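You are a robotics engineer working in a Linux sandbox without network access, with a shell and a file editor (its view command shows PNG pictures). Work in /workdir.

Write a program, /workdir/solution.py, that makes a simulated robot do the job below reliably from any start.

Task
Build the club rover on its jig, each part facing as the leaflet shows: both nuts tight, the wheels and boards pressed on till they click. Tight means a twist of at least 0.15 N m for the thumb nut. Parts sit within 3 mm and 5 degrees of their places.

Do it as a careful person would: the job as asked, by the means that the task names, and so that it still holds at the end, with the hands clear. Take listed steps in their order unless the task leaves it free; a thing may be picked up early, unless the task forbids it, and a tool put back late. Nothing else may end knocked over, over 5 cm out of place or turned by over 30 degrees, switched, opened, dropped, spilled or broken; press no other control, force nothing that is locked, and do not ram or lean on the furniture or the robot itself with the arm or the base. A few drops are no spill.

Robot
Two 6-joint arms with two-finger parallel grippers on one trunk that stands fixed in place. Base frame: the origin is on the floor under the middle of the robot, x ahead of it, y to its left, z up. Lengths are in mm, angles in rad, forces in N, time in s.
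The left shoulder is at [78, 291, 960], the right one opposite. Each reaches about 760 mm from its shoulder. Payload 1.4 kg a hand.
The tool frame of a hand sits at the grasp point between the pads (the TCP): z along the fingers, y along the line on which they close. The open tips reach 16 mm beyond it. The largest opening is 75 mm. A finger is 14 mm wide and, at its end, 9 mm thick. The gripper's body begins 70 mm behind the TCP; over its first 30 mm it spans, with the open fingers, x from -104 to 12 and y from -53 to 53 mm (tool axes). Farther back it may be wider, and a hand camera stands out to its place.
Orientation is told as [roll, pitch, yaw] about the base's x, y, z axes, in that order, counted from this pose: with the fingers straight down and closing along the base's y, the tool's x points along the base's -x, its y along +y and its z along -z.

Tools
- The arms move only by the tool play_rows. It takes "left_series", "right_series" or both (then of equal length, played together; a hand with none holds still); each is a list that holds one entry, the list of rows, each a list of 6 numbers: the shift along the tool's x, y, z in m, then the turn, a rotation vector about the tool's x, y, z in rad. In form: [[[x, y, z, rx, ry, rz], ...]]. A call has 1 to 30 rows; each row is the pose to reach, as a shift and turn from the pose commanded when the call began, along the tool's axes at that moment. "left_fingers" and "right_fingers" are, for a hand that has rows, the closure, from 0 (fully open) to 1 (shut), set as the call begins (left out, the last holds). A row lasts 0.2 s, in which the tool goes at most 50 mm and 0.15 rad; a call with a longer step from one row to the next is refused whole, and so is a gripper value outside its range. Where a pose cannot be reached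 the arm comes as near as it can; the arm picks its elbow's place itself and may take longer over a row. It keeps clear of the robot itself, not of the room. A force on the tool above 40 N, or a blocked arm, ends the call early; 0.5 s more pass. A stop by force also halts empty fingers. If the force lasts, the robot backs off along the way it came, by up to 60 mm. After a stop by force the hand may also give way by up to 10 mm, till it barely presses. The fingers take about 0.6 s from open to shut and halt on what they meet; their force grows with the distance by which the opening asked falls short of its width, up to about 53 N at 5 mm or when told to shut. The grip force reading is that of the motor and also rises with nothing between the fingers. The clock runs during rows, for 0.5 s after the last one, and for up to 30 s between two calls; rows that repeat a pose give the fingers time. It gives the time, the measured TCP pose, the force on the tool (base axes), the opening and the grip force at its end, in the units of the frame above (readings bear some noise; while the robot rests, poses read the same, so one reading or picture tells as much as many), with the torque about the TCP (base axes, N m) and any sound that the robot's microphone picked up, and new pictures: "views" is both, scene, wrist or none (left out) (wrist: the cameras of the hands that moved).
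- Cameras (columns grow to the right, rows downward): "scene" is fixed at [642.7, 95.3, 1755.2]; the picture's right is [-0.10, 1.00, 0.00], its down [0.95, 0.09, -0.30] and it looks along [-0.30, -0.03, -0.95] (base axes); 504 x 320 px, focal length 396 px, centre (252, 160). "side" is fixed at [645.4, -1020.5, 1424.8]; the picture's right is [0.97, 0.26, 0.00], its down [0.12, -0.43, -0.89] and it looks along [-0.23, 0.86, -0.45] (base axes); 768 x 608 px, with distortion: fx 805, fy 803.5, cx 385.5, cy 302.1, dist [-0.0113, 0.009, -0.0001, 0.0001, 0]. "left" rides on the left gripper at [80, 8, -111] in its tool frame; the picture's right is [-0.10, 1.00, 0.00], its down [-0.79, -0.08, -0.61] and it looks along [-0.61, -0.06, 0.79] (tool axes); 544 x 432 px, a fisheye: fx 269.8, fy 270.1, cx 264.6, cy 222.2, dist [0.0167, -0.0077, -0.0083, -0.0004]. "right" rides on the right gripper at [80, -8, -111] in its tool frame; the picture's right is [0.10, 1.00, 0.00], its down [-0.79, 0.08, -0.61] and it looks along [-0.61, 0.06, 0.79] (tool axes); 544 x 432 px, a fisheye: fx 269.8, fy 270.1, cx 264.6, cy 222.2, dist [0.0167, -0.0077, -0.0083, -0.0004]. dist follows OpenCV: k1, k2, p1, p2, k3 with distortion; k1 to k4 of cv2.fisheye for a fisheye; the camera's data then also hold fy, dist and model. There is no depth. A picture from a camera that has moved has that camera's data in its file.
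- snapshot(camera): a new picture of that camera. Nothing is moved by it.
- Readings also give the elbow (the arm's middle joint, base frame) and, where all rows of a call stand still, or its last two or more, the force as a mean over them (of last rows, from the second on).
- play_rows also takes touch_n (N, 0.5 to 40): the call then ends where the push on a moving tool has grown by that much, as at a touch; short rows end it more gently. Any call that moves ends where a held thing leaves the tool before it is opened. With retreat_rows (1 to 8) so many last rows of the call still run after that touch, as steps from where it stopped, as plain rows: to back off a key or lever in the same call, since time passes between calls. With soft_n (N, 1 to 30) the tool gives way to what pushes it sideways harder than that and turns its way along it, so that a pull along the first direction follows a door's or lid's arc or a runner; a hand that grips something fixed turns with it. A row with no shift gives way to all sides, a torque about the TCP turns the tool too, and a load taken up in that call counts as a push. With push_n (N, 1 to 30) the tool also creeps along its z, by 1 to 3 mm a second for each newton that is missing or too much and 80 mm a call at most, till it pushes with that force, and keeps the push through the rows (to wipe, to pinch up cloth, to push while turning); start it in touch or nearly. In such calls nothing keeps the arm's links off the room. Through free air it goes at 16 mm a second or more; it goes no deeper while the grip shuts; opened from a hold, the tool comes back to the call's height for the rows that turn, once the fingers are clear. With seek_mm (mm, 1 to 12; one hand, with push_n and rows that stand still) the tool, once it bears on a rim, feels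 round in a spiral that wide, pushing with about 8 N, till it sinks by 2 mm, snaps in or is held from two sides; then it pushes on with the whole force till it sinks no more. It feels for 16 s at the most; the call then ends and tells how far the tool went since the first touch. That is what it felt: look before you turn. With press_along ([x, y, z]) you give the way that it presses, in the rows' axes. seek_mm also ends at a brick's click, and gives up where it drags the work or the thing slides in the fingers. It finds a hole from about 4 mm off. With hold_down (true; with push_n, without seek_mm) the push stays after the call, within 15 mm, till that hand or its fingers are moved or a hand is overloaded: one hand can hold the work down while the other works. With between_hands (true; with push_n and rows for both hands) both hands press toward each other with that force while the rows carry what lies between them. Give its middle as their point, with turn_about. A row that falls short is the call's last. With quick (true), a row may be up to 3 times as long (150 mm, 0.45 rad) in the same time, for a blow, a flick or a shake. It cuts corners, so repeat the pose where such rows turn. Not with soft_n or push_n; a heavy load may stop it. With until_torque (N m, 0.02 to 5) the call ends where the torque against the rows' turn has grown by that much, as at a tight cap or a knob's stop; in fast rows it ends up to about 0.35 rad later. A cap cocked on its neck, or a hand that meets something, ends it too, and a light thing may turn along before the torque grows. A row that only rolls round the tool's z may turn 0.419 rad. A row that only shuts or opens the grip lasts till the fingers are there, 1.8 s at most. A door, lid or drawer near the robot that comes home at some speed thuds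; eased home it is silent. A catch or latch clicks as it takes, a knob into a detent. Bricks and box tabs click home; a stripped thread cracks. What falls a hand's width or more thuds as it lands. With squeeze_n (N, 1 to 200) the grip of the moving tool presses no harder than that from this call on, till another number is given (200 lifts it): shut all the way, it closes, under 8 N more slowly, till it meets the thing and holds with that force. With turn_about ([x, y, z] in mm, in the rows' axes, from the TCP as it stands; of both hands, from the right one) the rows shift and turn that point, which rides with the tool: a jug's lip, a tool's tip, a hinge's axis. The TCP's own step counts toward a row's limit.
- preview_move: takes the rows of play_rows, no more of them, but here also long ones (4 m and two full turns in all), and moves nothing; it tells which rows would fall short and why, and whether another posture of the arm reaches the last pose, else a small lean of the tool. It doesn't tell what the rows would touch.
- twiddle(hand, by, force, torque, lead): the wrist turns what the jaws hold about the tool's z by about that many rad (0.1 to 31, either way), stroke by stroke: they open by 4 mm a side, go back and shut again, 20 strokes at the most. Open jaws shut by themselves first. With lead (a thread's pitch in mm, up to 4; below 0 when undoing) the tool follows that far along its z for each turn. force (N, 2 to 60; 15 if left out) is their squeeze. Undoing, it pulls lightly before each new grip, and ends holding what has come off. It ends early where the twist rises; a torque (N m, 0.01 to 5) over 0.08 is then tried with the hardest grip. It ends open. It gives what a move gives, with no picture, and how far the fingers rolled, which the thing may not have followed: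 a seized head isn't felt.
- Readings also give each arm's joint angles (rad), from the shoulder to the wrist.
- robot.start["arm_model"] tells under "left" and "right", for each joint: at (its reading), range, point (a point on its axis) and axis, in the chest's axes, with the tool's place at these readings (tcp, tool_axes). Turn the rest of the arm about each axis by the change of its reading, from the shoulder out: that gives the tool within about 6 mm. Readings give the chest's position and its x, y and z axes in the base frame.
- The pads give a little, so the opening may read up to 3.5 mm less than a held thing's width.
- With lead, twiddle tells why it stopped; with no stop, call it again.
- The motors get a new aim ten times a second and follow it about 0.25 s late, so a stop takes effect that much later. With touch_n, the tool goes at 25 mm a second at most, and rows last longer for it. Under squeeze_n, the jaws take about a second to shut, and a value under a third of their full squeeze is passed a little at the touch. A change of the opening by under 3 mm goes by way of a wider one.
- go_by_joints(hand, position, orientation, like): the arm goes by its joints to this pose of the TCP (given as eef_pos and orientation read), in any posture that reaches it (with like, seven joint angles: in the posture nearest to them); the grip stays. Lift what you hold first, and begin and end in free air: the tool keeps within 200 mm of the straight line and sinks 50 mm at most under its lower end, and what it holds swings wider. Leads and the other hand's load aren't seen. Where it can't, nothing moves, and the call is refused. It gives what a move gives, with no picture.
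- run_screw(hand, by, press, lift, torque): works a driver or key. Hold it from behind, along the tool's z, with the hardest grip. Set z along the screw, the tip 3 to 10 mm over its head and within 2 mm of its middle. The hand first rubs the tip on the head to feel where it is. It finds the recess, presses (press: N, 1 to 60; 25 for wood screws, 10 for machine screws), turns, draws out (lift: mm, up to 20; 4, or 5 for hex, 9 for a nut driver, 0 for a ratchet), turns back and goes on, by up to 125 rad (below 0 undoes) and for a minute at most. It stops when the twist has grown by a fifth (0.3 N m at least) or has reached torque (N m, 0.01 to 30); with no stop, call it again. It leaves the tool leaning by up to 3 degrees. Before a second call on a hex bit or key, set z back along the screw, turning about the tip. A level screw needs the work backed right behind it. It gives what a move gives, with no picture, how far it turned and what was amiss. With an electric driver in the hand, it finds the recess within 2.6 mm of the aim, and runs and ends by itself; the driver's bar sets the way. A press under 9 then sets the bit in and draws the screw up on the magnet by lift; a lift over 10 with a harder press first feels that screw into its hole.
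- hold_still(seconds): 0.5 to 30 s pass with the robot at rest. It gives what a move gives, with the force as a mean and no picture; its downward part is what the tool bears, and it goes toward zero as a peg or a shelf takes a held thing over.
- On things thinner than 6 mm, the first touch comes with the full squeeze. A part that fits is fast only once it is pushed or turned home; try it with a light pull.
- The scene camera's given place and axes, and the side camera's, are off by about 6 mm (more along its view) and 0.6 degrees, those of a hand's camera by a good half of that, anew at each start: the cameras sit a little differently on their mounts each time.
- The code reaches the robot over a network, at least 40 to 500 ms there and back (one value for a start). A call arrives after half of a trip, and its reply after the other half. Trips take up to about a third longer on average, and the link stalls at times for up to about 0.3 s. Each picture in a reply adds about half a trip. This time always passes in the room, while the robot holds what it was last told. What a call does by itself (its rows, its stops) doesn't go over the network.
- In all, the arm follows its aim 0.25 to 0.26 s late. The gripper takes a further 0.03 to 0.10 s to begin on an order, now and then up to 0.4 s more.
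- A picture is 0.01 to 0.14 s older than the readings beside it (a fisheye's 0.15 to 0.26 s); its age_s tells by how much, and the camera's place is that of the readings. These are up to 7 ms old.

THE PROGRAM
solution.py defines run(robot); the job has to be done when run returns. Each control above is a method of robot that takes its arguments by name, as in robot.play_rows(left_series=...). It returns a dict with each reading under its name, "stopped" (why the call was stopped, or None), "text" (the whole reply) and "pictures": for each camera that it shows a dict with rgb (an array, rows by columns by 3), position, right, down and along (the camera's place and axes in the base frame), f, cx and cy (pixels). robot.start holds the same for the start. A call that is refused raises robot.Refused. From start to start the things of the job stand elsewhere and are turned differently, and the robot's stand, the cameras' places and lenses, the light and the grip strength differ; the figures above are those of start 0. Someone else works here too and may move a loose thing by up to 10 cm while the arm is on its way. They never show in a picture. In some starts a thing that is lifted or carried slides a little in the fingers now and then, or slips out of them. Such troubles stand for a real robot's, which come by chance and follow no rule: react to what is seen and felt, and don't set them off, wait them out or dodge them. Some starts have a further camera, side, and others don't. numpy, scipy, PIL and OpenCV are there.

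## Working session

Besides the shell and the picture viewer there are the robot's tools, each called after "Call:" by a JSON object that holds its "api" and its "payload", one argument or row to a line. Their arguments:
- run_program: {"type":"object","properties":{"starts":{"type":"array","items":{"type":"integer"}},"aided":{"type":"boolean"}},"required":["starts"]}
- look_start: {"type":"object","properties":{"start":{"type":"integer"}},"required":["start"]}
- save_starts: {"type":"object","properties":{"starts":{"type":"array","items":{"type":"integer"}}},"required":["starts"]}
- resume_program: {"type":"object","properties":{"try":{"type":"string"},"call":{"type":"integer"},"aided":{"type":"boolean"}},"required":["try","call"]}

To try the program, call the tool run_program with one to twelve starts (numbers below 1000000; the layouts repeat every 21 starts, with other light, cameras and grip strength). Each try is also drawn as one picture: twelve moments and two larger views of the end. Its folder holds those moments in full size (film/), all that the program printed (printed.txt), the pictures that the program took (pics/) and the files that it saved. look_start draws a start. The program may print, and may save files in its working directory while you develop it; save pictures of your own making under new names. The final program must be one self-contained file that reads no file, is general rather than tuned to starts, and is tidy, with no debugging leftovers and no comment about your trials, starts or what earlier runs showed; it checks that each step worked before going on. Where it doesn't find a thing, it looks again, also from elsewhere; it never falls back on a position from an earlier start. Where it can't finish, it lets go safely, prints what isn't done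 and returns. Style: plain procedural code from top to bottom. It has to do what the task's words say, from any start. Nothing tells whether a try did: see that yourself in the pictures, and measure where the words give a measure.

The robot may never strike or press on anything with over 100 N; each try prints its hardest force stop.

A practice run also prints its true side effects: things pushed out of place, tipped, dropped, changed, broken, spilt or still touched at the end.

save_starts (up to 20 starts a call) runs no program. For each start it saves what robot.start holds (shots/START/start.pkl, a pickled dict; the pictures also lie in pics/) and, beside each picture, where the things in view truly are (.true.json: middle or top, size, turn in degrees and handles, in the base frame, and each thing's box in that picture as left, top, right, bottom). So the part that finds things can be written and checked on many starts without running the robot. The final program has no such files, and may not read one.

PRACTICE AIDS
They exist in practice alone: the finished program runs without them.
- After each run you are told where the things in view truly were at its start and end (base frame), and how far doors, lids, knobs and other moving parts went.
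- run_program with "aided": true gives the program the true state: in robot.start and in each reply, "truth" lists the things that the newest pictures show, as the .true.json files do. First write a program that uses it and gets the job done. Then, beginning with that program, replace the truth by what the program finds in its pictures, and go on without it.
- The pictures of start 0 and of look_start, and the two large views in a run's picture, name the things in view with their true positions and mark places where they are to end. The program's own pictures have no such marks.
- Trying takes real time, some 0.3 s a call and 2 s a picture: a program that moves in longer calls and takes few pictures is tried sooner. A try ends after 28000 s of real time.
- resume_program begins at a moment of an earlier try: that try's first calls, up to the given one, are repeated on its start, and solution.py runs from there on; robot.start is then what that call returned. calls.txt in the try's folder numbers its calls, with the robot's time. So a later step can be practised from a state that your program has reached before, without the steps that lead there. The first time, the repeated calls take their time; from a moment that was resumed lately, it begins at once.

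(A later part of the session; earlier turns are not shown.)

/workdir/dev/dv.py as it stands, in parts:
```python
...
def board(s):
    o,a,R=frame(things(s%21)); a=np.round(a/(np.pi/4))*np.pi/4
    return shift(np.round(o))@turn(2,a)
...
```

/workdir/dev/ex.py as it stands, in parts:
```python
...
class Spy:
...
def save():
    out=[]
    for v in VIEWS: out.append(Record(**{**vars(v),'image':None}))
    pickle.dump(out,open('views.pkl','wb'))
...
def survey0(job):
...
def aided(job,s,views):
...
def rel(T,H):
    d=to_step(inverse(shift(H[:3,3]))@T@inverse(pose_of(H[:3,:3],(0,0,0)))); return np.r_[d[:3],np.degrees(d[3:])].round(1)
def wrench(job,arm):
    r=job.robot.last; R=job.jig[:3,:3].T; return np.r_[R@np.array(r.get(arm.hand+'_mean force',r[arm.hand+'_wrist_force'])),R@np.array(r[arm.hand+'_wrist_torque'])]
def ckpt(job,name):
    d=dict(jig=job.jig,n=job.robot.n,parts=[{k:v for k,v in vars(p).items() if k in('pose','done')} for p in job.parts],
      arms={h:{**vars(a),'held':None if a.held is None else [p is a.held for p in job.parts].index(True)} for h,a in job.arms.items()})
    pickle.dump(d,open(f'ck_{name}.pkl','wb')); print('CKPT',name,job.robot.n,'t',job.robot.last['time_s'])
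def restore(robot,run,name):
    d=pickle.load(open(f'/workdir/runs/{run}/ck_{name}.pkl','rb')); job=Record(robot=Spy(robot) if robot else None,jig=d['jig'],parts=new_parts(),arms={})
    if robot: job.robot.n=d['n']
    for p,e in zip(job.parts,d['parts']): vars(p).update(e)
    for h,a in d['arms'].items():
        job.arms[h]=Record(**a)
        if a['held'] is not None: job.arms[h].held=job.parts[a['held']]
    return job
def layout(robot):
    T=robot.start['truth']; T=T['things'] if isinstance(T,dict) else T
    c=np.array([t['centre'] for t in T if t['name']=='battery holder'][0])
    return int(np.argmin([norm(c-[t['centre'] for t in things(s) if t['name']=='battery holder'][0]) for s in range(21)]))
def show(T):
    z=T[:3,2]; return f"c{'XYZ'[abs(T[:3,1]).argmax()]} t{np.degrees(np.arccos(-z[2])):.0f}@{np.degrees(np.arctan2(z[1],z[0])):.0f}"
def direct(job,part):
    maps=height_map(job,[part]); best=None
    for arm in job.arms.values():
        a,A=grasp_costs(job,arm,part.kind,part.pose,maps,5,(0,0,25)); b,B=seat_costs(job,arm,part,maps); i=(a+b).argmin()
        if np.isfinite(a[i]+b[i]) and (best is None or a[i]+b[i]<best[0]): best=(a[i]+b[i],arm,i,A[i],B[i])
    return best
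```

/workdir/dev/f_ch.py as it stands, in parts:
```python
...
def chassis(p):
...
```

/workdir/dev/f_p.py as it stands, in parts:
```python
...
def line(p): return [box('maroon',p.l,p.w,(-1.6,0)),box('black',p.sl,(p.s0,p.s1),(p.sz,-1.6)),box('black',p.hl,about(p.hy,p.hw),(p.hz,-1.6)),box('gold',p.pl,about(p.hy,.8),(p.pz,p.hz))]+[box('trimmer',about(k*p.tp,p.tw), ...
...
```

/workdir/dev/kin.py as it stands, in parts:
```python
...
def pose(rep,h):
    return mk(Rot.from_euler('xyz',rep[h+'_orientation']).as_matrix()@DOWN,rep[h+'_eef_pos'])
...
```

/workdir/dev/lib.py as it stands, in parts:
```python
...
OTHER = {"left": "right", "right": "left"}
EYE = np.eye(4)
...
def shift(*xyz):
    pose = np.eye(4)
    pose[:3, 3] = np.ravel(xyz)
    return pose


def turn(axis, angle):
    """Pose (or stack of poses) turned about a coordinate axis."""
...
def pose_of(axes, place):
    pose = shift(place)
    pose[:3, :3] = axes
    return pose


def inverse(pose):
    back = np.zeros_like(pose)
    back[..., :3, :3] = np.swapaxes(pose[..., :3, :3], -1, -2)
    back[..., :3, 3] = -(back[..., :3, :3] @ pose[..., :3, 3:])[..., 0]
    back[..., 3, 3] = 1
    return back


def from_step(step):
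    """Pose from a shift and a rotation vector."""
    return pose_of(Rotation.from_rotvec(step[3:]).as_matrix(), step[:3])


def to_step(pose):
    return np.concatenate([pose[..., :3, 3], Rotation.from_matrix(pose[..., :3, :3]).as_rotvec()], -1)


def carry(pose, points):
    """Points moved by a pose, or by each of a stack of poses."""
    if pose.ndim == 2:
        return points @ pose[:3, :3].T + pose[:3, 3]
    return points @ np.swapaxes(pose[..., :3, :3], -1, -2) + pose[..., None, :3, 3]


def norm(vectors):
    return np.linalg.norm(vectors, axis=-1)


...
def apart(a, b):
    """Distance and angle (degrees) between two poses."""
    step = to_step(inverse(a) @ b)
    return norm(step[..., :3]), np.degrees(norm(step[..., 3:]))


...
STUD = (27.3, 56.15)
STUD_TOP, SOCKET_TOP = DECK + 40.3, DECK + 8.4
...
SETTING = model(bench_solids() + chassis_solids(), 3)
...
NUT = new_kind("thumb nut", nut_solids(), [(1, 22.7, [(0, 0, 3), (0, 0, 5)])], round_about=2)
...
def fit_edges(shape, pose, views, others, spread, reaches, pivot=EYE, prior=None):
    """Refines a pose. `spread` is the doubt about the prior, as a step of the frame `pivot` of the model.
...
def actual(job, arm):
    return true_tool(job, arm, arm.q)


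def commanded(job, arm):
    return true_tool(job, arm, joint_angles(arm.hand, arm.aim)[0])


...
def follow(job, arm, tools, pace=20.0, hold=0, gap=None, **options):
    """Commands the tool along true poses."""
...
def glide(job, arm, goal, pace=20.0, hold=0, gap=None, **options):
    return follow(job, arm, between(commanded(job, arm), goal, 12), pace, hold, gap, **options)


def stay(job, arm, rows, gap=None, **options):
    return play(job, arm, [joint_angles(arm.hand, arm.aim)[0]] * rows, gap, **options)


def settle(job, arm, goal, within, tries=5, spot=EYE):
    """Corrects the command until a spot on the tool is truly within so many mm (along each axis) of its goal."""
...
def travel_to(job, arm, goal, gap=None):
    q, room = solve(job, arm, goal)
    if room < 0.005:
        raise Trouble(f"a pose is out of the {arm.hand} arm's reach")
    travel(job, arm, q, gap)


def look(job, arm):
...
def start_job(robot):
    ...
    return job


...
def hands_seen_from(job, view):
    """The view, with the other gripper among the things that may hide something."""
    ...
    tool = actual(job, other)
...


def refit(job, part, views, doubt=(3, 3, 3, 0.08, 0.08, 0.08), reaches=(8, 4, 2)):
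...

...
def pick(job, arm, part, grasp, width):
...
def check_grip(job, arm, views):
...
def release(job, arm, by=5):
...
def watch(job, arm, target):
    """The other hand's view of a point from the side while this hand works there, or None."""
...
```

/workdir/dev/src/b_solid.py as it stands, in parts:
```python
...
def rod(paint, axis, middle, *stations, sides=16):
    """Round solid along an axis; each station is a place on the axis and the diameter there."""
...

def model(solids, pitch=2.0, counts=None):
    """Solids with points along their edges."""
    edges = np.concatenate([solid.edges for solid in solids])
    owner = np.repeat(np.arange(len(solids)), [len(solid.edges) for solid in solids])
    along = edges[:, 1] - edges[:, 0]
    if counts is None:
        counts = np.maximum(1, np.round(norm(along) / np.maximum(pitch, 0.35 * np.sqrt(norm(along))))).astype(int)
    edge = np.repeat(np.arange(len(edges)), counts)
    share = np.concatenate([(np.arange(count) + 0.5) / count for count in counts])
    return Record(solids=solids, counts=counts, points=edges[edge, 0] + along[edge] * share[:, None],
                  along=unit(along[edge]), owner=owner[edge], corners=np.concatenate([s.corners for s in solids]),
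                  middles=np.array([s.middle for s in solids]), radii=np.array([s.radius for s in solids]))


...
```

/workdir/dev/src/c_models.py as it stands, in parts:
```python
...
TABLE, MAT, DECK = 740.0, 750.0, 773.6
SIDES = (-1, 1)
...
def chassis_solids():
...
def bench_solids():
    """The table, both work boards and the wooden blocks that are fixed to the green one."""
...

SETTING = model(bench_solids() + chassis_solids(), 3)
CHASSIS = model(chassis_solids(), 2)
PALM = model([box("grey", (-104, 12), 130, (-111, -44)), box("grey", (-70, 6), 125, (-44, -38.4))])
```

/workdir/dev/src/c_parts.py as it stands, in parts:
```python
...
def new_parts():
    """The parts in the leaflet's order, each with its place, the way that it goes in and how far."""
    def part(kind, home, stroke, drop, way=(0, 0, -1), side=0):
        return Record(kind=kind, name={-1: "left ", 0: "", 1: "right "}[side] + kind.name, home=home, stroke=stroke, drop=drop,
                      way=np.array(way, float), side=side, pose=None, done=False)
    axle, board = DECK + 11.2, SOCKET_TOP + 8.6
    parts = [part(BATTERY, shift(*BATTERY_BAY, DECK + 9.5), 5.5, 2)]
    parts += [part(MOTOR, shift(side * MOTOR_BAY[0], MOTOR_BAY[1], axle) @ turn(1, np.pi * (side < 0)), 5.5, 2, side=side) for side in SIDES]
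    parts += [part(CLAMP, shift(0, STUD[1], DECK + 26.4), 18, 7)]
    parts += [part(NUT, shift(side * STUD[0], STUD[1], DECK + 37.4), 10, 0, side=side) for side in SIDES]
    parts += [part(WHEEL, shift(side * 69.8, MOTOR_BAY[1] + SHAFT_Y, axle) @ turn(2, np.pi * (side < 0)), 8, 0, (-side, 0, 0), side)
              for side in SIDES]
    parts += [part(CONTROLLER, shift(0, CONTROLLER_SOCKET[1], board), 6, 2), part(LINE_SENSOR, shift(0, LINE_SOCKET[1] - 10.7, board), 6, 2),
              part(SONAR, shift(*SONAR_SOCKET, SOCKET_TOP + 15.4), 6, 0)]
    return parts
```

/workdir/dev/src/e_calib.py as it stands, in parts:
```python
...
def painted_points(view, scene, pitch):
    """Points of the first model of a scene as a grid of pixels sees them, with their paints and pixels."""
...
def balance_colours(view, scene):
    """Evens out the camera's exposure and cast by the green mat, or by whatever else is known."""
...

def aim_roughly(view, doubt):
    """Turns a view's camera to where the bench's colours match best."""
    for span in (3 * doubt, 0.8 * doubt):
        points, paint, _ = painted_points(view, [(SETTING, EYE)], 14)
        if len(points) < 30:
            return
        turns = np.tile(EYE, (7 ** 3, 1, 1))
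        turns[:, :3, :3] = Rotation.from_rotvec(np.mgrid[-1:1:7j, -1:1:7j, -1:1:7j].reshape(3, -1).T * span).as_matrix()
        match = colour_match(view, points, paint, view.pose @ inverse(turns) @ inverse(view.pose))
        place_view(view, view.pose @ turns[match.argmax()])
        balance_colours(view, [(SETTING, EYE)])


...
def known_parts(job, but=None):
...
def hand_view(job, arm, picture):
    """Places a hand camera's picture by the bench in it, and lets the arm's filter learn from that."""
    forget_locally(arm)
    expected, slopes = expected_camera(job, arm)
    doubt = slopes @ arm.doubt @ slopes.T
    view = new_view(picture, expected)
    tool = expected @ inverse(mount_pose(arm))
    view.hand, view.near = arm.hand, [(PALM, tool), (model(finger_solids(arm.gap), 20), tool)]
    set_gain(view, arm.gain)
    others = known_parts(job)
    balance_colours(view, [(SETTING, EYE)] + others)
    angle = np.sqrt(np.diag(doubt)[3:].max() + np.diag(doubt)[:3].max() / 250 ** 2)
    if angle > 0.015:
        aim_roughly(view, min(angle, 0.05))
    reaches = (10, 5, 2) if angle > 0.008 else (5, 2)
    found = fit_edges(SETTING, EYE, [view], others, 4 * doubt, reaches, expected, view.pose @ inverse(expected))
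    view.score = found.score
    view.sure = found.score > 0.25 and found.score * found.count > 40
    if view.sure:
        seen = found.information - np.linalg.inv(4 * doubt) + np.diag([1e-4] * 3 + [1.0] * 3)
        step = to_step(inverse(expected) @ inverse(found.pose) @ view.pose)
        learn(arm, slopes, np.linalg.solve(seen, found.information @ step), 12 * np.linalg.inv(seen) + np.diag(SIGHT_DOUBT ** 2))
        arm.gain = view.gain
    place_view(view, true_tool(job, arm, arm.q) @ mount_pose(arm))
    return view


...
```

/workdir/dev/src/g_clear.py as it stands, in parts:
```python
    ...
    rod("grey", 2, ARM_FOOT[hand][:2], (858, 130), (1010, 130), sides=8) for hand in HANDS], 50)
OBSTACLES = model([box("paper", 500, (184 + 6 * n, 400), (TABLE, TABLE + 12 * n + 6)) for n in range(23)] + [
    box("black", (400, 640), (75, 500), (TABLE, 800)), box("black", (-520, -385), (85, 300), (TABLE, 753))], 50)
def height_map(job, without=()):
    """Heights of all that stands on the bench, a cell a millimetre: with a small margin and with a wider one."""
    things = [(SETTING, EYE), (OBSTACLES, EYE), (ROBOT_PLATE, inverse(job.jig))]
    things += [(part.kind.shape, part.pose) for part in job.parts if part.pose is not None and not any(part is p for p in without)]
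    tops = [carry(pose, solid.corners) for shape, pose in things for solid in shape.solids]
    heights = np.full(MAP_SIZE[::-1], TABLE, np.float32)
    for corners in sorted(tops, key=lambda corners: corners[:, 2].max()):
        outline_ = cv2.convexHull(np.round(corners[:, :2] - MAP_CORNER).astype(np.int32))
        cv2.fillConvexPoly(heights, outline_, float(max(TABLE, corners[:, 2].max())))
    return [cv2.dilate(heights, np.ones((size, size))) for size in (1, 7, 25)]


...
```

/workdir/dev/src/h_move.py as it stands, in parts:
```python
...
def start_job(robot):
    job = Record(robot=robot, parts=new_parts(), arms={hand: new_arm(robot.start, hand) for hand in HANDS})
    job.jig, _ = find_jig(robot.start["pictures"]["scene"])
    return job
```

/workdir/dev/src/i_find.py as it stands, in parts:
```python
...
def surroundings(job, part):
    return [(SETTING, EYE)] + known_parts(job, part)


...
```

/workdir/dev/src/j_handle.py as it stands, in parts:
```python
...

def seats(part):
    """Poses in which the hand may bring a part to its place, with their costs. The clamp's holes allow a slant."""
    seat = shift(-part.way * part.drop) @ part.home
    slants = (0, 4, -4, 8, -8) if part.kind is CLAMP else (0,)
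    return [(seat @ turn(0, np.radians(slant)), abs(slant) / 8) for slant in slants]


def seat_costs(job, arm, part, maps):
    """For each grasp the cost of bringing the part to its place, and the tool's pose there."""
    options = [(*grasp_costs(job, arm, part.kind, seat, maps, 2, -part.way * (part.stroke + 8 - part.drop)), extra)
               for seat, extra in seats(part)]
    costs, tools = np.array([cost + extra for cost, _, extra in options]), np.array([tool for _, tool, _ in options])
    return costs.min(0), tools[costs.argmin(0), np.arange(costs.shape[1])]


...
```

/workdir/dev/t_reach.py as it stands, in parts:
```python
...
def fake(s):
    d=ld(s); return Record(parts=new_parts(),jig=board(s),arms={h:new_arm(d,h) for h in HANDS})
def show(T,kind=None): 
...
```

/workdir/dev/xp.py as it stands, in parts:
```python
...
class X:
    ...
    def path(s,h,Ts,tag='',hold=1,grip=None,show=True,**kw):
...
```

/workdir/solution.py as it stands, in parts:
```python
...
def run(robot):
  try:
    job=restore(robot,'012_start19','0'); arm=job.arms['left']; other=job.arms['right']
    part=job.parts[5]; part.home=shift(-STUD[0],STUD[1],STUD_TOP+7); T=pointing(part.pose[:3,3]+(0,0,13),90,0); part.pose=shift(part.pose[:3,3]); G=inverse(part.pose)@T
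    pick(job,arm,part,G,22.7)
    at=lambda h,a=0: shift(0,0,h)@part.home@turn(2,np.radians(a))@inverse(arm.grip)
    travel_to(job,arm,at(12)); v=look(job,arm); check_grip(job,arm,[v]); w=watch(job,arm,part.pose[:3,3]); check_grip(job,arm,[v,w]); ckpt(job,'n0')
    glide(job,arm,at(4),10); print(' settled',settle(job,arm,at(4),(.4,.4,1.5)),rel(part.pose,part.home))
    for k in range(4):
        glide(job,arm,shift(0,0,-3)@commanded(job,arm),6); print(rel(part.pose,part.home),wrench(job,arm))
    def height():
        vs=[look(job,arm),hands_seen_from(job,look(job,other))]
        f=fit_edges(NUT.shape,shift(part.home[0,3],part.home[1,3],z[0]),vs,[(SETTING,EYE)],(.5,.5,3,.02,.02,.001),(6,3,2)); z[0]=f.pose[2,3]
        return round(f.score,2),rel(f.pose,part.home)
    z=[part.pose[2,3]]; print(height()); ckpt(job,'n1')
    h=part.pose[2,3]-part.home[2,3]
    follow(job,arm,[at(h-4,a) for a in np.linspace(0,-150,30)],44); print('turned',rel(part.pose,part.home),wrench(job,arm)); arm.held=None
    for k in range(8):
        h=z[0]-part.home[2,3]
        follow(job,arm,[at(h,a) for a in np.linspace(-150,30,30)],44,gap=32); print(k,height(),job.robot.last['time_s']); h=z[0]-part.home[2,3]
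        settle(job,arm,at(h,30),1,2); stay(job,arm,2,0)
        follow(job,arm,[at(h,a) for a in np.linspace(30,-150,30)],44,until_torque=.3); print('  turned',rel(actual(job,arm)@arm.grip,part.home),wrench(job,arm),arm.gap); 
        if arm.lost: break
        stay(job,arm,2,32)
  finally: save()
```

```bash
cd /workdir; sed -i 's|T=pointing(part.pose\[:3,3\]+(0,0,13),90,0); part.pose=shift(part.pose\[:3,3\]);|T=pointing(part.pose[:3,3]+(0,0,13),0,0); part.pose=shift(part.pose[:3,3])@turn(2,-np.pi/2);|' solution.py; grep -n "pointing" solution.py
```

```text
6:    part=job.parts[5]; part.home=shift(-STUD[0],STUD[1],STUD_TOP+7); T=pointing(part.pose[:3,3]+(0,0,13),0,0); part.pose=shift(part.pose[:3,3])@turn(2,-np.pi/2); G=inverse(part.pose)@T
```

Call:
{"api": "resume_program", "payload": {
  "try": "012_start19",
  "call": 18
}}

```text
start 19: the program crashed; ended at 63 s after 22 calls; force stops 0; side effects: rv nut l is still touched; picture: runs/015_start19/film.png
truly, at the start (base frame, mm): battery holder middle [569.0, 185.0, 760.0], turned -67.0 degrees; gear motor middle [351.0, 336.0, 761.0], turned 80.0 degrees; gear motor middle [351.0, 23.0, 761.0], turned 99.0 degrees; motor clamp middle [346.0, 440.0, 762.0], turned -90.0 degrees; thumb nut middle [430.0, 324.0, 757.0], turned 31.0 degrees; thumb nut middle [384.0, 550.0, 749.0], turned 176.0 degrees; drive wheel middle [490.0, 340.0, 778.0], turned 180.0 degrees; drive wheel middle [490.0, 20.0, 778.0], turned 0.0 degrees; controller board middle [486.0, -80.0, 772.0], turned -90.0 degrees; line sensor middle [311.0, -178.0, 762.0], turned 133.0 degrees; sonar module middle [612.0, -113.0, 748.0], turned 102.0 degrees; rover chassis middle [425.0, 180.0, 787.0], turned -90.0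 degrees; green work board middle [416.0, 180.0, 757.0], turned -90.0 degrees; knurled nut middle [519.0, -245.0, 757.0], turned 180.0 degrees; rover leaflet middle [712.0, 201.0, 873.0], turned -90.0 degrees
truly, at the end (base frame, mm): battery holder middle [569.0, 185.0, 760.0], turned -67.0 degrees; gear motor middle [351.0, 336.0, 761.0], turned 80.0 degrees; gear motor middle [351.0, 23.0, 761.0], turned 99.0 degrees; motor clamp middle [346.0, 440.0, 762.0], turned -90.0 degrees; thumb nut middle [481.0, 207.0, 820.0], turned 143.0 degrees; thumb nut middle [384.0, 550.0, 749.0], turned 176.0 degrees; drive wheel middle [490.0, 340.0, 778.0], turned 180.0 degrees; drive wheel middle [490.0, 20.0, 778.0], turned 0.0 degrees; controller board middle [486.0, -80.0, 772.0], turned -90.0 degrees; line sensor middle [311.0, -178.0, 762.0], turned 133.0 degrees; sonar module middle [612.0, -113.0, 748.0], turned 102.0 degrees; rover chassis middle [425.0, 180.0, 787.0], turned -90.0 degrees; green work board middle [416.0, 180.0, 757.0], turned -90.0 degrees; rover leaflet middle [712.0, 201.0, 873.0], turned -90.0 degrees; red banana plug middle [520.0, 560.0, 746.0], turned 94.0 degrees; knurled nut middle [519.0, -245.0, 757.0], turned 180.0 degrees
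pick right thumb nut left 0.65 [ 0.1  0.3 -0.3]
 gap 21.6 22.7
 grip 0.62 72 [-2.2 -0.3  1.3] [ 0.3 -1.  -0. ]
 grip 0.46 144 [-0.4  0.3 -0.8] [ 0.3  1.8 -0.1]
CKPT n0 28 t 53.4
 settled False [-0.1  0.8  5.7  0.1 -0.   0. ]
[ 0.   1.4  4.2  0.3 -0.   0. ] [ 0.61  1.2   0.8  -0.03  0.02 -0.01]
[ 0.7  0.6  2.   0.2 -0.   0. ] [-2.53 -7.29  0.1  -0.01 -0.04 -0.03]
[ 0.7  0.8  0.1  0.3 -0.   0. ] [-2.12 -5.69 -0.4   0.03 -0.03 -0.01]
[ 0.1  1.1 -2.6  0.5 -0.   0. ] [-0.2   0.5   0.8  -0.05 -0.06  0.  ]
(np.float64(0.48), array([ 0.5,  0.3, -2.1, -0. , -0.1,  0. ]))
CKPT n1 40 t 62.2
Traceback (most recent call last):
  File "solution.py", line 19, in run
    follow(job,arm,[at(h-4,a) for a in np.linspace(0,-150,30)],44); print('turned',rel(part.pose,part.home),wrench(job,arm)); arm.held=None
    ~~~~~~^^^^^^^^^^^^^^^^^^^^^^^^^^^^^^^^^^^^^^^^^^^^^^^^^^^^^^^^
  File "/workdir/dev/lib.py", line 918, in follow
    raise Trouble(f"a pose is out of the {arm.hand} arm's reach")
lib.Trouble: a pose is out of the left arm's reach
```

```bash
cd /workdir; cat > solution.py <<'E'
import sys; sys.path.insert(0,'/workdir/dev')
from ex import *
def run(robot):
  try:
    job=restore(robot,'015_start19','n1'); arm=job.arms['left']; other=job.arms['right']
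    part=job.parts[5]; part.home=shift(-STUD[0],STUD[1],STUD_TOP+7)
    at=lambda h,a=0: shift(0,0,h)@part.home@turn(2,np.radians(a))@inverse(arm.grip)
    for k in range(3):
        glide(job,arm,shift(0,0,-3)@commanded(job,arm),6); print(rel(part.pose,part.home),wrench(job,arm))
    def height():
        vs=[look(job,arm),hands_seen_from(job,look(job,other))]
        f=fit_edges(NUT.shape,shift(part.home[0,3],part.home[1,3],z[0]),vs,[(SETTING,EYE)],(.5,.5,3,.02,.02,.001),(6,3,2)); z[0]=f.pose[2,3]
        return float(round(f.score,2)),rel(f.pose,part.home)
    z=[part.pose[2,3]]; print(height())
    h=part.pose[2,3]-part.home[2,3]
    follow(job,arm,[at(h-4,a) for a in np.linspace(0,-100,30)],44); print('turned',rel(part.pose,part.home),wrench(job,arm)); arm.held=None
    glide(job,arm,at(h,-100))
    for k in range(8):
        h=z[0]-part.home[2,3]; stay(job,arm,2,32)
        follow(job,arm,[at(h,a) for a in np.linspace(-100,80,30)],44,gap=32); print(k,height(),job.robot.last['time_s']); h=z[0]-part.home[2,3]
        settle(job,arm,at(h,80),1,2); stay(job,arm,2,0)
        follow(job,arm,[at(h,a) for a in np.linspace(80,-100,30)],44,until_torque=.3); print('  turned',rel(actual(job,arm)@arm.grip,part.home),wrench(job,arm),arm.gap); 
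        if arm.lost: break
  finally: save()
E
```

```text
(no output)
```

Call:
{"api": "resume_program", "payload": {
  "try": "015_start19",
  "call": 40
}}

```text
start 19: the program ran to its end; ended at 203 s after 70 calls; force stops 0; side effects: rv nut l is still touched; picture: runs/016_start19/film.png
truly, at the start (base frame, mm): battery holder middle [569.0, 185.0, 760.0], turned -67.0 degrees; gear motor middle [351.0, 336.0, 761.0], turned 80.0 degrees; gear motor middle [351.0, 23.0, 761.0], turned 99.0 degrees; motor clamp middle [346.0, 440.0, 762.0], turned -90.0 degrees; thumb nut middle [430.0, 324.0, 757.0], turned 31.0 degrees; thumb nut middle [384.0, 550.0, 749.0], turned 176.0 degrees; drive wheel middle [490.0, 340.0, 778.0], turned 180.0 degrees; drive wheel middle [490.0, 20.0, 778.0], turned 0.0 degrees; controller board middle [486.0, -80.0, 772.0], turned -90.0 degrees; line sensor middle [311.0, -178.0, 762.0], turned 133.0 degrees; sonar module middle [612.0, -113.0, 748.0], turned 102.0 degrees; rover chassis middle [425.0, 180.0, 787.0], turned -90.0 degrees; green work board middle [416.0, 180.0, 757.0], turned -90.0 degrees; knurled nut middle [519.0, -245.0, 757.0], turned 180.0 degrees; rover leaflet middle [712.0, 201.0, 873.0], turned -90.0 degrees
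truly, at the end (base frame, mm): battery holder middle [569.0, 185.0, 760.0], turned -67.0 degrees; gear motor middle [351.0, 336.0, 761.0], turned 85.0 degrees; gear motor middle [351.0, 23.0, 761.0], turned 94.0 degrees; motor clamp middle [346.0, 440.0, 762.0], turned -90.0 degrees; thumb nut middle [481.0, 208.0, 813.0], turned 32.0 degrees; thumb nut middle [384.0, 550.0, 749.0], turned 175.0 degrees; drive wheel middle [490.0, 340.0, 778.0], turned 180.0 degrees; drive wheel middle [490.0, 20.0, 778.0], turned 0.0 degrees; controller board middle [486.0, -80.0, 772.0], turned -90.0 degrees; line sensor middle [311.0, -178.0, 762.0], turned 133.0 degrees; sonar module middle [612.0, -113.0, 748.0], turned 102.0 degrees; rover chassis middle [425.0, 180.0, 787.0], turned -90.0 degrees; green work board middle [416.0, 180.0, 757.0], turned -90.0 degrees; rover leaflet middle [712.0, 201.0, 873.0], turned -90.0 degrees; red banana plug middle [520.0, 560.0, 746.0], turned 94.0 degrees; knurled nut middle [519.0, -245.0, 757.0], turned 180.0 degrees
[ 1.1  0.6 -4.9  0.4 -0.3 -0.1] [ 0.61  2.4   1.5   0.03 -0.1   0.02]
[ 1.   0.6 -5.1  0.6 -0.2 -0.1] [ 0.82  5.2   3.7  -0.11 -0.03 -0.02]
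[ 1.   0.6 -5.4  0.6 -0.2 -0.1] [ 1.23  6.29  4.7  -0.06 -0.06  0.03]
(0.56, array([ 0.2, -0.1, -5.8, -0.5,  0.2,  0. ]))
turned [  1.7  -0.6  -5.5   0.3  -0.2 -99.7] [-4.04 -9.58  1.5   0.04 -0.17  0.1 ]
0 (0.5, array([-0.5,  0.1, -6.5, -0.6, -1.2,  0. ])) 76.8
  turned [ -0.1   0.1  -5.7  -0.1   0.  -99.6] [ 0.72  3.6   1.5  -0.16 -0.08  0.05] 21.4
1 (0.51, array([-0.7,  0.1, -6.9, -0.7, -0.7,  0. ])) 93.7
  turned [  0.5  -0.2  -6.9  -0.1  -0.2 -99.5] [ 0.91  3.2   0.8  -0.02  0.04  0.1 ] 21.7
2 (0.5, array([-0.3,  0. , -7.1, -0.9, -0.8,  0. ])) 110.2
  turned [ -0.5  -0.3  -8.2  -0.2   0.  -99.7] [ 0.91  2.9   1.2  -0.04  0.05  0.07] 21.9
3 (0.5, array([-0.4,  0. , -7.5, -0.5, -0.7,  0. ])) 126.9
  turned [  0.3  -0.6  -8.1  -0.1  -0.2 -99.3] [ 1.51  2.69  0.6   0.04 -0.04  0.03] 21.6
4 (0.51, array([-0.4, -0.1, -7.8, -1.1, -0.5,  0. ])) 142.9
  turned [  0.6  -0.1  -7.8  -0.2   0.  -99.6] [ 2.12  5.49  2.   -0.05 -0.21  0.13] 21.5
5 (0.51, array([-0. ,  0.2, -8.1, -0.8, -0.9,  0. ])) 160.4
  turned [  0.2  -0.1  -8.4  -0.   -0.3 -99.3] [ 1.41  3.39  1.1  -0.01  0.01  0.04] 21.3
6 (0.49, array([-0.4,  0.1, -8.6, -1.5, -0.5,  0. ])) 178.1
  turned [ -0.2  -0.7  -8.8   0.1  -0.2 -99.6] [ 1.91  3.49  0.6   0.01 -0.08  0.1 ] 21.1
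7 (0.51, array([-0.3, -0.1, -9. , -0.9, -0.5,  0. ])) 193.7
  turned [ -0.5  -0.7  -9.2   0.   -0.  -99.7] [ 3.03  7.29  1.1  -0.3   0.01  0.09] 21.2
```

```bash
cd /workdir; cat > solution.py <<'E'
import sys; sys.path.insert(0,'/workdir/dev')
from ex import *
def put(job,part,off,push=8):
    c,arm,i,A,B=direct(job,part); g=part.kind.grasps; G=g.poses[i]; print('##',part.name,arm.hand,show(A),show(B),G[:3,3].round(1))
    part.pose=A@inverse(G); seat=B@inverse(G)
    pick(job,arm,part,G,g.widths[i]); up=-part.way
    at=lambda h: shift(up*(h-part.drop))@seat@inverse(arm.grip)
    travel_to(job,arm,at(part.stroke+10))
    v=look(job,arm); check_grip(job,arm,[v]); w=watch(job,arm,carry(part.pose,part.kind.middle))
    if w: check_grip(job,arm,[v,w])
    glide(job,arm,shift(off)@at(part.stroke+3),10); print(' settled',settle(job,arm,shift(off)@at(part.stroke+3),(.6,.6,2),3),rel(part.pose,seat),job.robot.last['time_s'])
    stay(job,arm,2,push_n=push,seek_mm=5,press_along=(part.way@actual(job,arm)[:3,:3]).tolist()); print(' sought',rel(part.pose,seat),wrench(job,arm),job.robot.last['time_s'])
    vs=[look(job,arm)]+([hands_seen_from(job,look(job,job.arms[OTHER[arm.hand]]))] if w else []); check_grip(job,arm,vs); print(' seen',rel(part.pose,seat))
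    release(job,arm); print(' open',rel(actual(job,arm)@arm.grip,seat)); glide(job,arm,commanded(job,arm)@shift(0,0,-40),15)
    vs=[look(job,arm)]+([hands_seen_from(job,look(job,job.arms[OTHER[arm.hand]]))] if w else [])
    T=pose_of(np.round(seat[:3,:3]),part.home[:3,3]); part.pose=T
    f=refit(job,part,vs); part.pose=f.pose; print(' end',round(f.score,2),rel(f.pose,T))
def run(robot):
  try:
    s=layout(robot); job=start_job(Spy(robot)); vs=survey0(job); aided(job,s,vs); ckpt(job,'0')
    for k,off in enumerate([(1.7,0,0),(0,1.7,0),(-1.3,-1.3,0),(1.7,0,0)]): put(job,job.parts[k],off); ckpt(job,str(k+1))
  finally: save()
E
```

```text
(no output)
```

Call:
{"api": "run_program", "payload": {
  "starts": [19,11],
  "aided": true
}}

```text
start 19: the program crashed; ended at 212 s after 97 calls; force stops 0; side effects: rv bar is still touched; picture: runs/017_start19/film.png
truly, at the start (base frame, mm): battery holder middle [569.0, 185.0, 760.0], turned -67.0 degrees; gear motor middle [351.0, 336.0, 761.0], turned 80.0 degrees; gear motor middle [351.0, 23.0, 761.0], turned 99.0 degrees; motor clamp middle [346.0, 440.0, 762.0], turned -90.0 degrees; thumb nut middle [430.0, 324.0, 757.0], turned 31.0 degrees; thumb nut middle [384.0, 550.0, 749.0], turned 176.0 degrees; drive wheel middle [490.0, 340.0, 778.0], turned 180.0 degrees; drive wheel middle [490.0, 20.0, 778.0], turned 0.0 degrees; controller board middle [486.0, -80.0, 772.0], turned -90.0 degrees; line sensor middle [311.0, -178.0, 762.0], turned 133.0 degrees; sonar module middle [612.0, -113.0, 748.0], turned 102.0 degrees; rover chassis middle [425.0, 180.0, 787.0], turned -90.0 degrees; green work board middle [416.0, 180.0, 757.0], turned -90.0 degrees; knurled nut middle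 [519.0, -245.0, 757.0], turned 180.0 degrees; rover leaflet middle [712.0, 201.0, 873.0], turned -90.0 degrees
truly, at the end (base frame, mm): battery holder middle [474.0, 179.0, 784.0], turned -90.0 degrees; gear motor middle [473.0, 228.0, 793.0], turned -90.0 degrees; gear motor middle [472.0, 130.0, 792.0], turned -93.0 degrees; motor clamp middle [486.0, 181.0, 820.0], turned 90.0 degrees; thumb nut middle [431.0, 324.0, 757.0], turned 31.0 degrees; thumb nut middle [384.0, 550.0, 749.0], turned 176.0 degrees; drive wheel middle [490.0, 340.0, 778.0], turned 180.0 degrees; drive wheel middle [490.0, 20.0, 778.0], turned 0.0 degrees; controller board middle [486.0, -80.0, 772.0], turned -90.0 degrees; line sensor middle [311.0, -178.0, 762.0], turned 133.0 degrees; sonar module middle [612.0, -113.0, 748.0], turned 102.0 degrees; rover chassis middle [426.0, 179.0, 787.0], turned -90.0 degrees; green work board middle [416.0, 180.0, 757.0], turned -90.0 degrees; rover leaflet middle [712.0, 201.0, 873.0], turned -90.0 degrees; red banana plug middle [520.0, 560.0, 746.0], turned 94.0 degrees; knurled nut middle [519.0, -245.0, 757.0], turned 180.0 degrees
 [ 1.2 -0.   0.7] [-0.1 -4.2 -0.1]
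 seen [-2.4  1.1  2.4  4.2 -0.6 -0. ]
 open [-5.5  1.7 -3.1  3.9 -0.6  0.5]
 end 0.32 [-1.1  0.9  4.   3.4  2.3  1.2]
CKPT 2 58 t 119.6
## right motor left cX t6@90 cX t5@90 [  0. -16.  15.]
pick right motor left 0.61 [-1.  -0.6  0.1]
 gap 17.6 18.8
 grip 0.39 125 [ 0.3  0.1 -1.4] [ 0.2 -3.8  0.4]
 grip 0.44 332 [-1.   0.1  1. ] [-0.7  3.8  0.8]
 settled False [-0.9  1.1 15.7  0.8 -0.2 -0.3] 144.5
   >> 74 ['the left tool went since the first touch: [0.4, -0.2, 0.5]']
 sought [ 1.   1.1 15.3 -0.3 -0.1  0. ] [-0.2  -2.54 10.87  0.29  0.08 -0.01] 161.7
 grip 0.41 341 [ 0.2 -0.3  0.2] [ 0.4 -1.3 -1. ]
 seen [-0.6  1.8 16.8  1.  -0.6  1. ]
 open [ 2.2  3.3 17.3  1.5 -0.9  1.4]
 end 0.27 [-2.2 -0.4  2.1  1.5 -2.6  3. ]
CKPT 3 80 t 165.1
## clamp left cY t2@55 cY t0@0 [0. 0. 8.]
pick clamp left 0.56 [ 0.2 -0.  -0.1]
 gap 20.5 22
 grip 0.6 75 [ 1.8 -0.2  1.6] [-0.  -1.3 -0.2]
 grip 0.49 176 [-0.3 -0.4  0.1] [ 0.4 -0.7  0.1]
 settled False [ 1.8  0.8 13.6  0.2  0.2 -0.1] 194.3
   >> 97 ["left hand out of reach, approached as far as the arm can: row 2 (row 2: the arm would meet the robot's body; short by 0.0 mm and 0.0 rad)", 'the left tool went since the first touch: [2.1, 2.5, -0.3]']
Traceback (most recent call last):
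  File "solution.py", line 21, in run
    for k,off in enumerate([(1.7,0,0),(0,1.7,0),(-1.3,-1.3,0),(1.7,0,0)]): put(job,job.parts[k],off); ckpt(job,str(k+1))
                                                                           ~~~^^^^^^^^^^^^^^^^^^^^^^
  File "solution.py", line 12, in put
    stay(job,arm,2,push_n=push,seek_mm=5,press_along=(part.way@actual(job,arm)[:3,:3]).tolist()); print(' sought',rel(part.pose,seat),wrench(job,arm),job.robot.last['time_s'])
    ~~~~^^^^^^^^^^^^^^^^^^^^^^^^^^^^^^^^^^^^^^^^^^^^^^^^^^^^^^^^^^^^^^^^^^^^^^^^^^^^^^^^^^^^^^^^
  File "/workdir/dev/lib.py", line 928, in stay
    return play(job, arm, [joint_angles(arm.hand, arm.aim)[0]] * rows, gap, **options)
  File "/workdir/dev/lib.py", line 877, in play
    raise Trouble(f"the {arm.hand} arm was stopped: {reply['stopped'] or short[0]}")
lib.Trouble: the left arm was stopped: left hand out of reach, approached as far as the arm can: row 2 (row 2: the arm would meet the robot's body; short by 0.0 mm and 0.0 rad)

start 11: the program ran to its end; ended at 224 s after 108 calls; force stops 0; side effects: none; picture: runs/017_start11/film.png
truly, at the start (base frame, mm): battery holder middle [544.0, 262.0, 760.0], turned 85.0 degrees; gear motor middle [451.0, 136.0, 761.0], turned 85.0 degrees; gear motor middle [450.0, -177.0, 761.0], turned 95.0 degrees; motor clamp middle [446.0, 240.0, 762.0], turned -90.0 degrees; thumb nut middle [395.0, 314.0, 757.0], turned 9.0 degrees; thumb nut middle [390.0, 72.0, 757.0], turned 83.0 degrees; drive wheel middle [590.0, 140.0, 778.0], turned 180.0 degrees; drive wheel middle [590.0, -180.0, 778.0], turned 0.0 degrees; controller board middle [537.0, -370.0, 762.0], turned 54.0 degrees; line sensor middle [345.0, -249.0,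 752.0], turned -97.0 degrees; sonar module middle [421.0, -313.0, 758.0], turned 86.0 degrees; knurled nut middle [619.0, -445.0, 757.0], turned 180.0 degrees; yellow banana plug middle [620.0, 464.0, 746.0], turned 91.0 degrees; yellow banana plug middle [620.0, 424.0, 746.0], turned -95.0 degrees; black banana plug middle [620.0, 488.0, 746.0], turned 112.0 degrees; red banana plug middle [620.0, 400.0, 746.0], turned 117.0 degrees
truly, at the end (base frame, mm): battery holder middle [581.0, -23.0, 790.0], turned 88.0 degrees; gear motor middle [579.0, 30.0, 788.0], turned 180.0 degrees; gear motor middle [577.0, -75.0, 788.0], turned 0.0 degrees; motor clamp middle [572.0, -20.0, 810.0], turned -89.0 degrees; thumb nut middle [396.0, 314.0, 757.0], turned 9.0 degrees; thumb nut middle [390.0, 72.0, 757.0], turned 83.0 degrees; drive wheel middle [590.0, 140.0, 778.0], turned 180.0 degrees; drive wheel middle [590.0, -180.0, 778.0], turned 0.0 degrees; controller board middle [537.0, -370.0, 762.0], turned 54.0 degrees; line sensor middle [345.0, -249.0, 752.0], turned -97.0 degrees; sonar module middle [421.0, -313.0, 758.0], turned 86.0 degrees; green work board middle [516.0, -20.0, 757.0], turned -90.0 degrees; rover chassis middle [532.0, -21.0, 789.0], turned -92.0 degrees; rover leaflet middle [800.0, -29.0, 873.0], turned -88.0 degrees; knurled nut middle [619.0, -445.0, 757.0], turned 180.0 degrees; red banana plug middle [620.0, 360.0, 746.0], turned 94.0 degrees
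7]; line sensor 0.48 [0.6 0.1 3.5]; sonar 0.56 [-0.4 -1.1  0.2]; 
CKPT 0 18 t 33.0
## battery holder left cX t33@87 cX t35@90 [  0.  -23.9  13.3]
pick battery holder left 0.66 [ 0.6  0.2 -1. ]
 gap 30.7 32.0
 grip 0.46 193 [-0.4 -0.1  0.2] [-0.4  0.1 -0.8]
 grip 0.5 319 [-0.6 -0.2 -0. ] [ 0.2  0.1 -0.2]
 settled True [ 1.6  0.2  4.9 -0.  -0.  -0.1] 59.8
   >> 33 ['the left tool went since the first touch: [0.7, -1.0, -0.4]']
 sought [11.   2.9  5.7 15.1 -6.1  4.4] [-0.88 -0.43  9.2  -0.09  0.1  -0.05] 78.2
 grip 0.26 315 [0.  0.1 0.7] [-0.2 -0.1  0.3]
 seen [ 9.9  4.4  6.  15.2 -5.8  4.6]
 open [ 9.1 -3.3 -0.2 14.7 -4.3  3.8]
 end 0.19 [-0.3  1.7  3.5  1.5 -4.4  1.8]
CKPT 1 39 t 81.9
## left motor left cX t38@89 cX t35@90 [  0.  -21.9 -12.8]
pick left motor left 0.59 [ 0.5 -1.   0.7]
 gap 17.3 18.8
 grip 0.42 129 [ 0.3 -0.1 -0.4] [0.3 1.1 0.4]
 grip 0.45 275 [-0.5 -0.   0.1] [ 0.7 -0.1  0.2]
 settled True [-0.1  2.1  4.6  0.2  0.1  0.1] 100.6
   >> 55 ['the left tool went since the first touch: [-0.1, 0.1, 0.8]']
 sought [1.9 5.1 1.6 1.  2.3 0.8] [-4.23 -7.73 10.53  0.27 -0.19 -0.06] 119.4
 grip 0.38 238 [ 0.7  0.1 -0.3] [-0.1  0.1  0.4]
 seen [0.1 4.5 3.5 0.9 2.8 0.7]
 open [-2.3  3.6  3.4  0.7  3.3  0.6]
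 end 0.54 [ 1.2 -1.8  0.3 -0.2  0.8 -0.3]
CKPT 2 61 t 123.1
## right motor right cX t37@92 cX t35@90 [  0.  -21.9  12.8]
pick right motor right 0.61 [-0.1 -0.8 -0.6]
 gap 17.4 18.8
 grip 0.48 125 [-0.1  0.  -1. ] [-0.5  1.7 -0.8]
 grip 0.49 264 [-0.6 -0.1  0.4] [-0.4 -0.2 -0. ]
 settled False [-1.1 -2.6  3.9 -0.3 -0.3 -0.2] 149.2
   >> 78 ['the right tool went since the first touch: [-0.6, 0.1, -3.7]']
 sought [-1.  -0.2 -3.   2.5 -0.3  0.7] [ 2.6  -6.49 10.67 -0.43 -0.13  0.17] 167.6
 grip 0.42 183 [-0.4  0.1  0.8] [-0.1  0.3 -0. ]
 seen [-1.5 -0.8 -1.4  2.3 -0.2  0.9]
 open [-0.4  2.1 -7.9  3.  -0.1  0.7]
 end 0.14 [-3.6 -3.3 -2.  -0.  -1.9  2.8]
CKPT 3 84 t 171.4
## clamp right cY t40@-180 cY t40@-180 [51.7  0.  -9.2]
pick clamp right 0.55 [ 0.4 -0.3  0. ]
 gap 20.6 22
 grip 0.25 58 [-1.3 -0.1 -0.2] [ 0.3 -1.3  0.2]
 grip 0.36 179 [1.8 1.2 2.9] [-0.6  0.2 -0.3]
 settled False [ 0.9 -1.4 10.7 -0.2 -0.2 -0.1] 201.2
   >> 102 ['the right tool went since the first touch: [2.3, 3.3, -1.6]']
 sought [-6.8  4.6  8.1  6.8  6.2  0.6] [ 0.49  1.24  9.44 -0.05  0.09 -0.03] 219.9
 grip 0.44 164 [-3.9 -0.7 -0.7] [-0.2 -0.9 -0. ]
 seen [-7.8  3.1 16.4  6.5  7.6  0.7]
 open [-5.5  2.4  6.1  5.3  7.   0.5]
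 end 0.36 [ 0.5 -6.2 -2.3  1.8 -2.5  0. ]
CKPT 4 108 t 223.2
```

```bash
cd /workdir/dev; export OMP_NUM_THREADS=1 OPENBLAS_NUM_THREADS=1
python3 - <<'E'
import re
def sub(f,a,b,n=1):
    p='src/'+f; s=open(p).read(); assert a in s,(f,a); open(p,'w').write(s.replace(a,b))
sub('b_solid.py','''def model(solids''','''def moved(solid, pose):
    normals = solid.planes[:, :3] @ pose[:3, :3].T
    return Record(paint=solid.paint, planes=np.c_[normals, solid.planes[:, 3] - normals @ pose[:3, 3]], edges=carry(pose, solid.edges),
                  corners=carry(pose, solid.corners), middle=carry(pose, solid.middle), radius=solid.radius)


def model(solids''')
sub('c_models.py','''SETTING = model(bench_solids() + chassis_solids(), 3)
''','''BENCH = model(bench_solids(), 3)
''')
sub('c_models.py','''PALM = ''','''SETTING = model(BENCH.solids + CHASSIS.solids, 3)
PALM = ''')
sub('e_calib.py','def aim_roughly(view, doubt):','def aim_roughly(view, setting, doubt):')
sub('e_calib.py','painted_points(view, [(SETTING, EYE)], 14)','painted_points(view, [(setting, EYE)], 14)')
sub('e_calib.py','''        balance_colours(view, [(SETTING, EYE)])
''','''        balance_colours(view, [(setting, EYE)])
''')
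sub('e_calib.py','balance_colours(view, [(SETTING, EYE)] + others)','balance_colours(view, [(job.setting, EYE)] + others)')
sub('e_calib.py','aim_roughly(view, min','aim_roughly(view, job.setting, min')
sub('e_calib.py','fit_edges(SETTING, EYE, [view], others','fit_edges(job.setting, EYE, [view], others')
sub('g_clear.py','things = [(SETTING, EYE), (OBSTACLES, EYE),','things = [(job.setting, EYE), (STUD_ROOM, job.chassis), (OBSTACLES, EYE),')
sub('g_clear.py','OBSTACLES = ','''STUD_ROOM = model([rod("steel", 2, (side * STUD[0], STUD[1]), (DECK, 9), (STUD_TOP, 9), sides=8) for side in SIDES], 50)
OBSTACLES = ''')
sub('h_move.py','parts=new_parts(), arms','parts=new_parts(), chassis=EYE, setting=SETTING, arms')
sub('i_find.py','[(SETTING, EYE)] + known','[(job.setting, EYE)] + known')
sub('c_parts.py','5.5, 2)','5.5, 1)'); sub('c_parts.py','5.5, 2, side','5.5, 1, side')
sub('j_handle.py','def seats(part):','def seats(job, part):'); sub('j_handle.py','in seats(part)','in seats(job, part)')
sub('j_handle.py','seat = shift(-part.way * part.drop) @ part.home','seat = job.chassis @ shift(-part.way * part.drop) @ part.home')
E
cat >> src/i_find.py <<'E'


def refit_chassis(job, views):
    """The chassis has some play in the jig; the parts that are built in go with it."""
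    found = fit_edges(CHASSIS, job.chassis, views, [(BENCH, EYE)] + known_parts(job), (0.7, 0.7, 0.1, 0.001, 0.001, 0.007), (4, 2), shift(0, 0, DECK))
    if found.score > 0.25:
        for part in job.parts:
            if part.done:
                part.pose = found.pose @ inverse(job.chassis) @ part.pose
        job.chassis = found.pose
        job.setting = model(BENCH.solids + [moved(solid, found.pose) for solid in CHASSIS.solids], 3)
    return found.score
E
cat >> src/j_handle.py <<'E'


def offsets(job, arm, seat, way):
    """How the held part misses the line to its seat, how far it has to go, and by how much the command leads."""
    here = arm.held.pose
    miss = (seat - here)[:3, 3]
    return miss - way * (miss @ way), miss @ way, (commanded(job, arm) @ arm.grip - here)[:3, 3] @ way


def nudge(job, arm, seat, way, forward, gain=0.85, **options):
    """Moves the held part on along its way, and back into line."""
    here, aim = arm.held.pose, commanded(job, arm) @ arm.grip
    twist = to_step(inverse(here) @ seat) * (0, 0, 0, gain, gain, gain)
    goal = shift(gain * offsets(job, arm, seat, way)[0] + forward * way) @ aim @ from_step(twist)
    return glide(job, arm, goal @ inverse(arm.grip), 6, **options)


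def line_up(job, arm, seat, way, distance, within):
    """Holds the part in line with its seat, at about this distance from it."""
    for _ in range(8):
        miss, left, lead = offsets(job, arm, seat, way)
        if norm(miss) < within and abs(left - distance) < 1.6 and apart(arm.held.pose, seat)[1] < 0.6:
            return True
        nudge(job, arm, seat, way, 0.8 * (left - distance) if lead < 5 or left < distance else 0, 0.7)
        within += 0.05
    return False


def feed(job, arm, seat, way, most):
    """Moves the held part toward its seat until it is there or the command leads by `most`. Gives what is left."""
    for _ in range(12):
        miss, left, lead = offsets(job, arm, seat, way)
        print("   feed", miss.round(1), round(left, 1), round(lead, 1))
        if left < 0.3 or lead > most:
            break
        nudge(job, arm, seat, way, min(left + 1, 3.5), 0.6)
    return left
E
python3 build.py
python3 - <<'E'
s=open('ex.py').read()
s=s.replace("d=dict(jig=job.jig,","d=dict(jig=job.jig,chassis=job.chassis,setting=job.setting,").replace("jig=d['jig'],","jig=d['jig'],chassis=d.get('chassis',EYE),setting=d.get('setting',SETTING),")
open('ex.py','w').write(s)
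s=open('t_reach.py').read(); s=s.replace("jig=board(s),","jig=board(s),chassis=EYE,setting=SETTING,"); open('t_reach.py','w').write(s)
E
cat > ../solution.py <<'E'
import sys; sys.path.insert(0,'/workdir/dev')
from ex import *
def both(job,arm,w): return [look(job,arm)]+([hands_seen_from(job,look(job,job.arms[OTHER[arm.hand]]))] if w else [])
def put(job,part,press=0):
    b=direct(job,part)
    if b is None: print('no direct',part.name); return
    c,arm,i,A,B=b; g=part.kind.grasps; G=g.poses[i]; print('##',part.name,arm.hand,show(A),show(B),G[:3,3].round(1))
    part.pose=A@inverse(G); local=inverse(job.chassis)@B@inverse(G); way=part.way
    pick(job,arm,part,G,g.widths[i]); far=part.stroke-part.drop
    travel_to(job,arm,shift(-way*(far+7))@job.chassis@local@inverse(arm.grip))
    v=look(job,arm); check_grip(job,arm,[v]); w=watch(job,arm,carry(part.pose,part.kind.middle))
    vs=[v]+([w] if w else []); refit_chassis(job,vs); check_grip(job,arm,vs); seat=job.chassis@local; print(' chassis',rel(job.chassis@shift(0,0,DECK),shift(0,0,DECK)))
    for k in range(3):
        print(' lined',line_up(job,arm,seat,way,far+2.5,.4),rel(part.pose,seat),job.robot.last['time_s'])
        left=feed(job,arm,seat,way,5.5)
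        vs=both(job,arm,w); refit_chassis(job,vs); check_grip(job,arm,vs); seat=job.chassis@local; print(' seen',rel(part.pose,seat))
        if press or offsets(job,arm,seat,way)[1]<far-2: break
        nudge(job,arm,seat,way,-offsets(job,arm,seat,way)[2]-2,0)
    if press:
        ckpt(job,'p'+part.name[:4])
        for k in range(press):
            r=nudge(job,arm,seat,way,5,.8); print('  press',rel(part.pose,seat),round(offsets(job,arm,seat,way)[2],1),wrench(job,arm)[:3])
            if 'click' in r['text']: break
        vs=both(job,arm,w); refit_chassis(job,vs); check_grip(job,arm,vs); print(' seen',rel(part.pose,seat))
    glide(job,arm,actual(job,arm)); release(job,arm); glide(job,arm,commanded(job,arm)@shift(0,0,-40),15)
    T=job.chassis@pose_of(np.round(seat[:3,:3]),part.home[:3,3]); part.pose=T; vs=both(job,arm,w)
    f=refit(job,part,vs); part.pose=f.pose; part.done=True; print(' end',round(f.score,2),rel(f.pose,T))
def run(robot):
  try:
    s=layout(robot); job=start_job(Spy(robot)); vs=survey0(job); aided(job,s,vs); ckpt(job,'0')
    for k in range(4): put(job,job.parts[k]); ckpt(job,str(k+1))
    put(job,job.parts[8],10); ckpt(job,'c'); put(job,job.parts[9],10); ckpt(job,'l')
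  finally: save()
E
```

```text
(no output)
```

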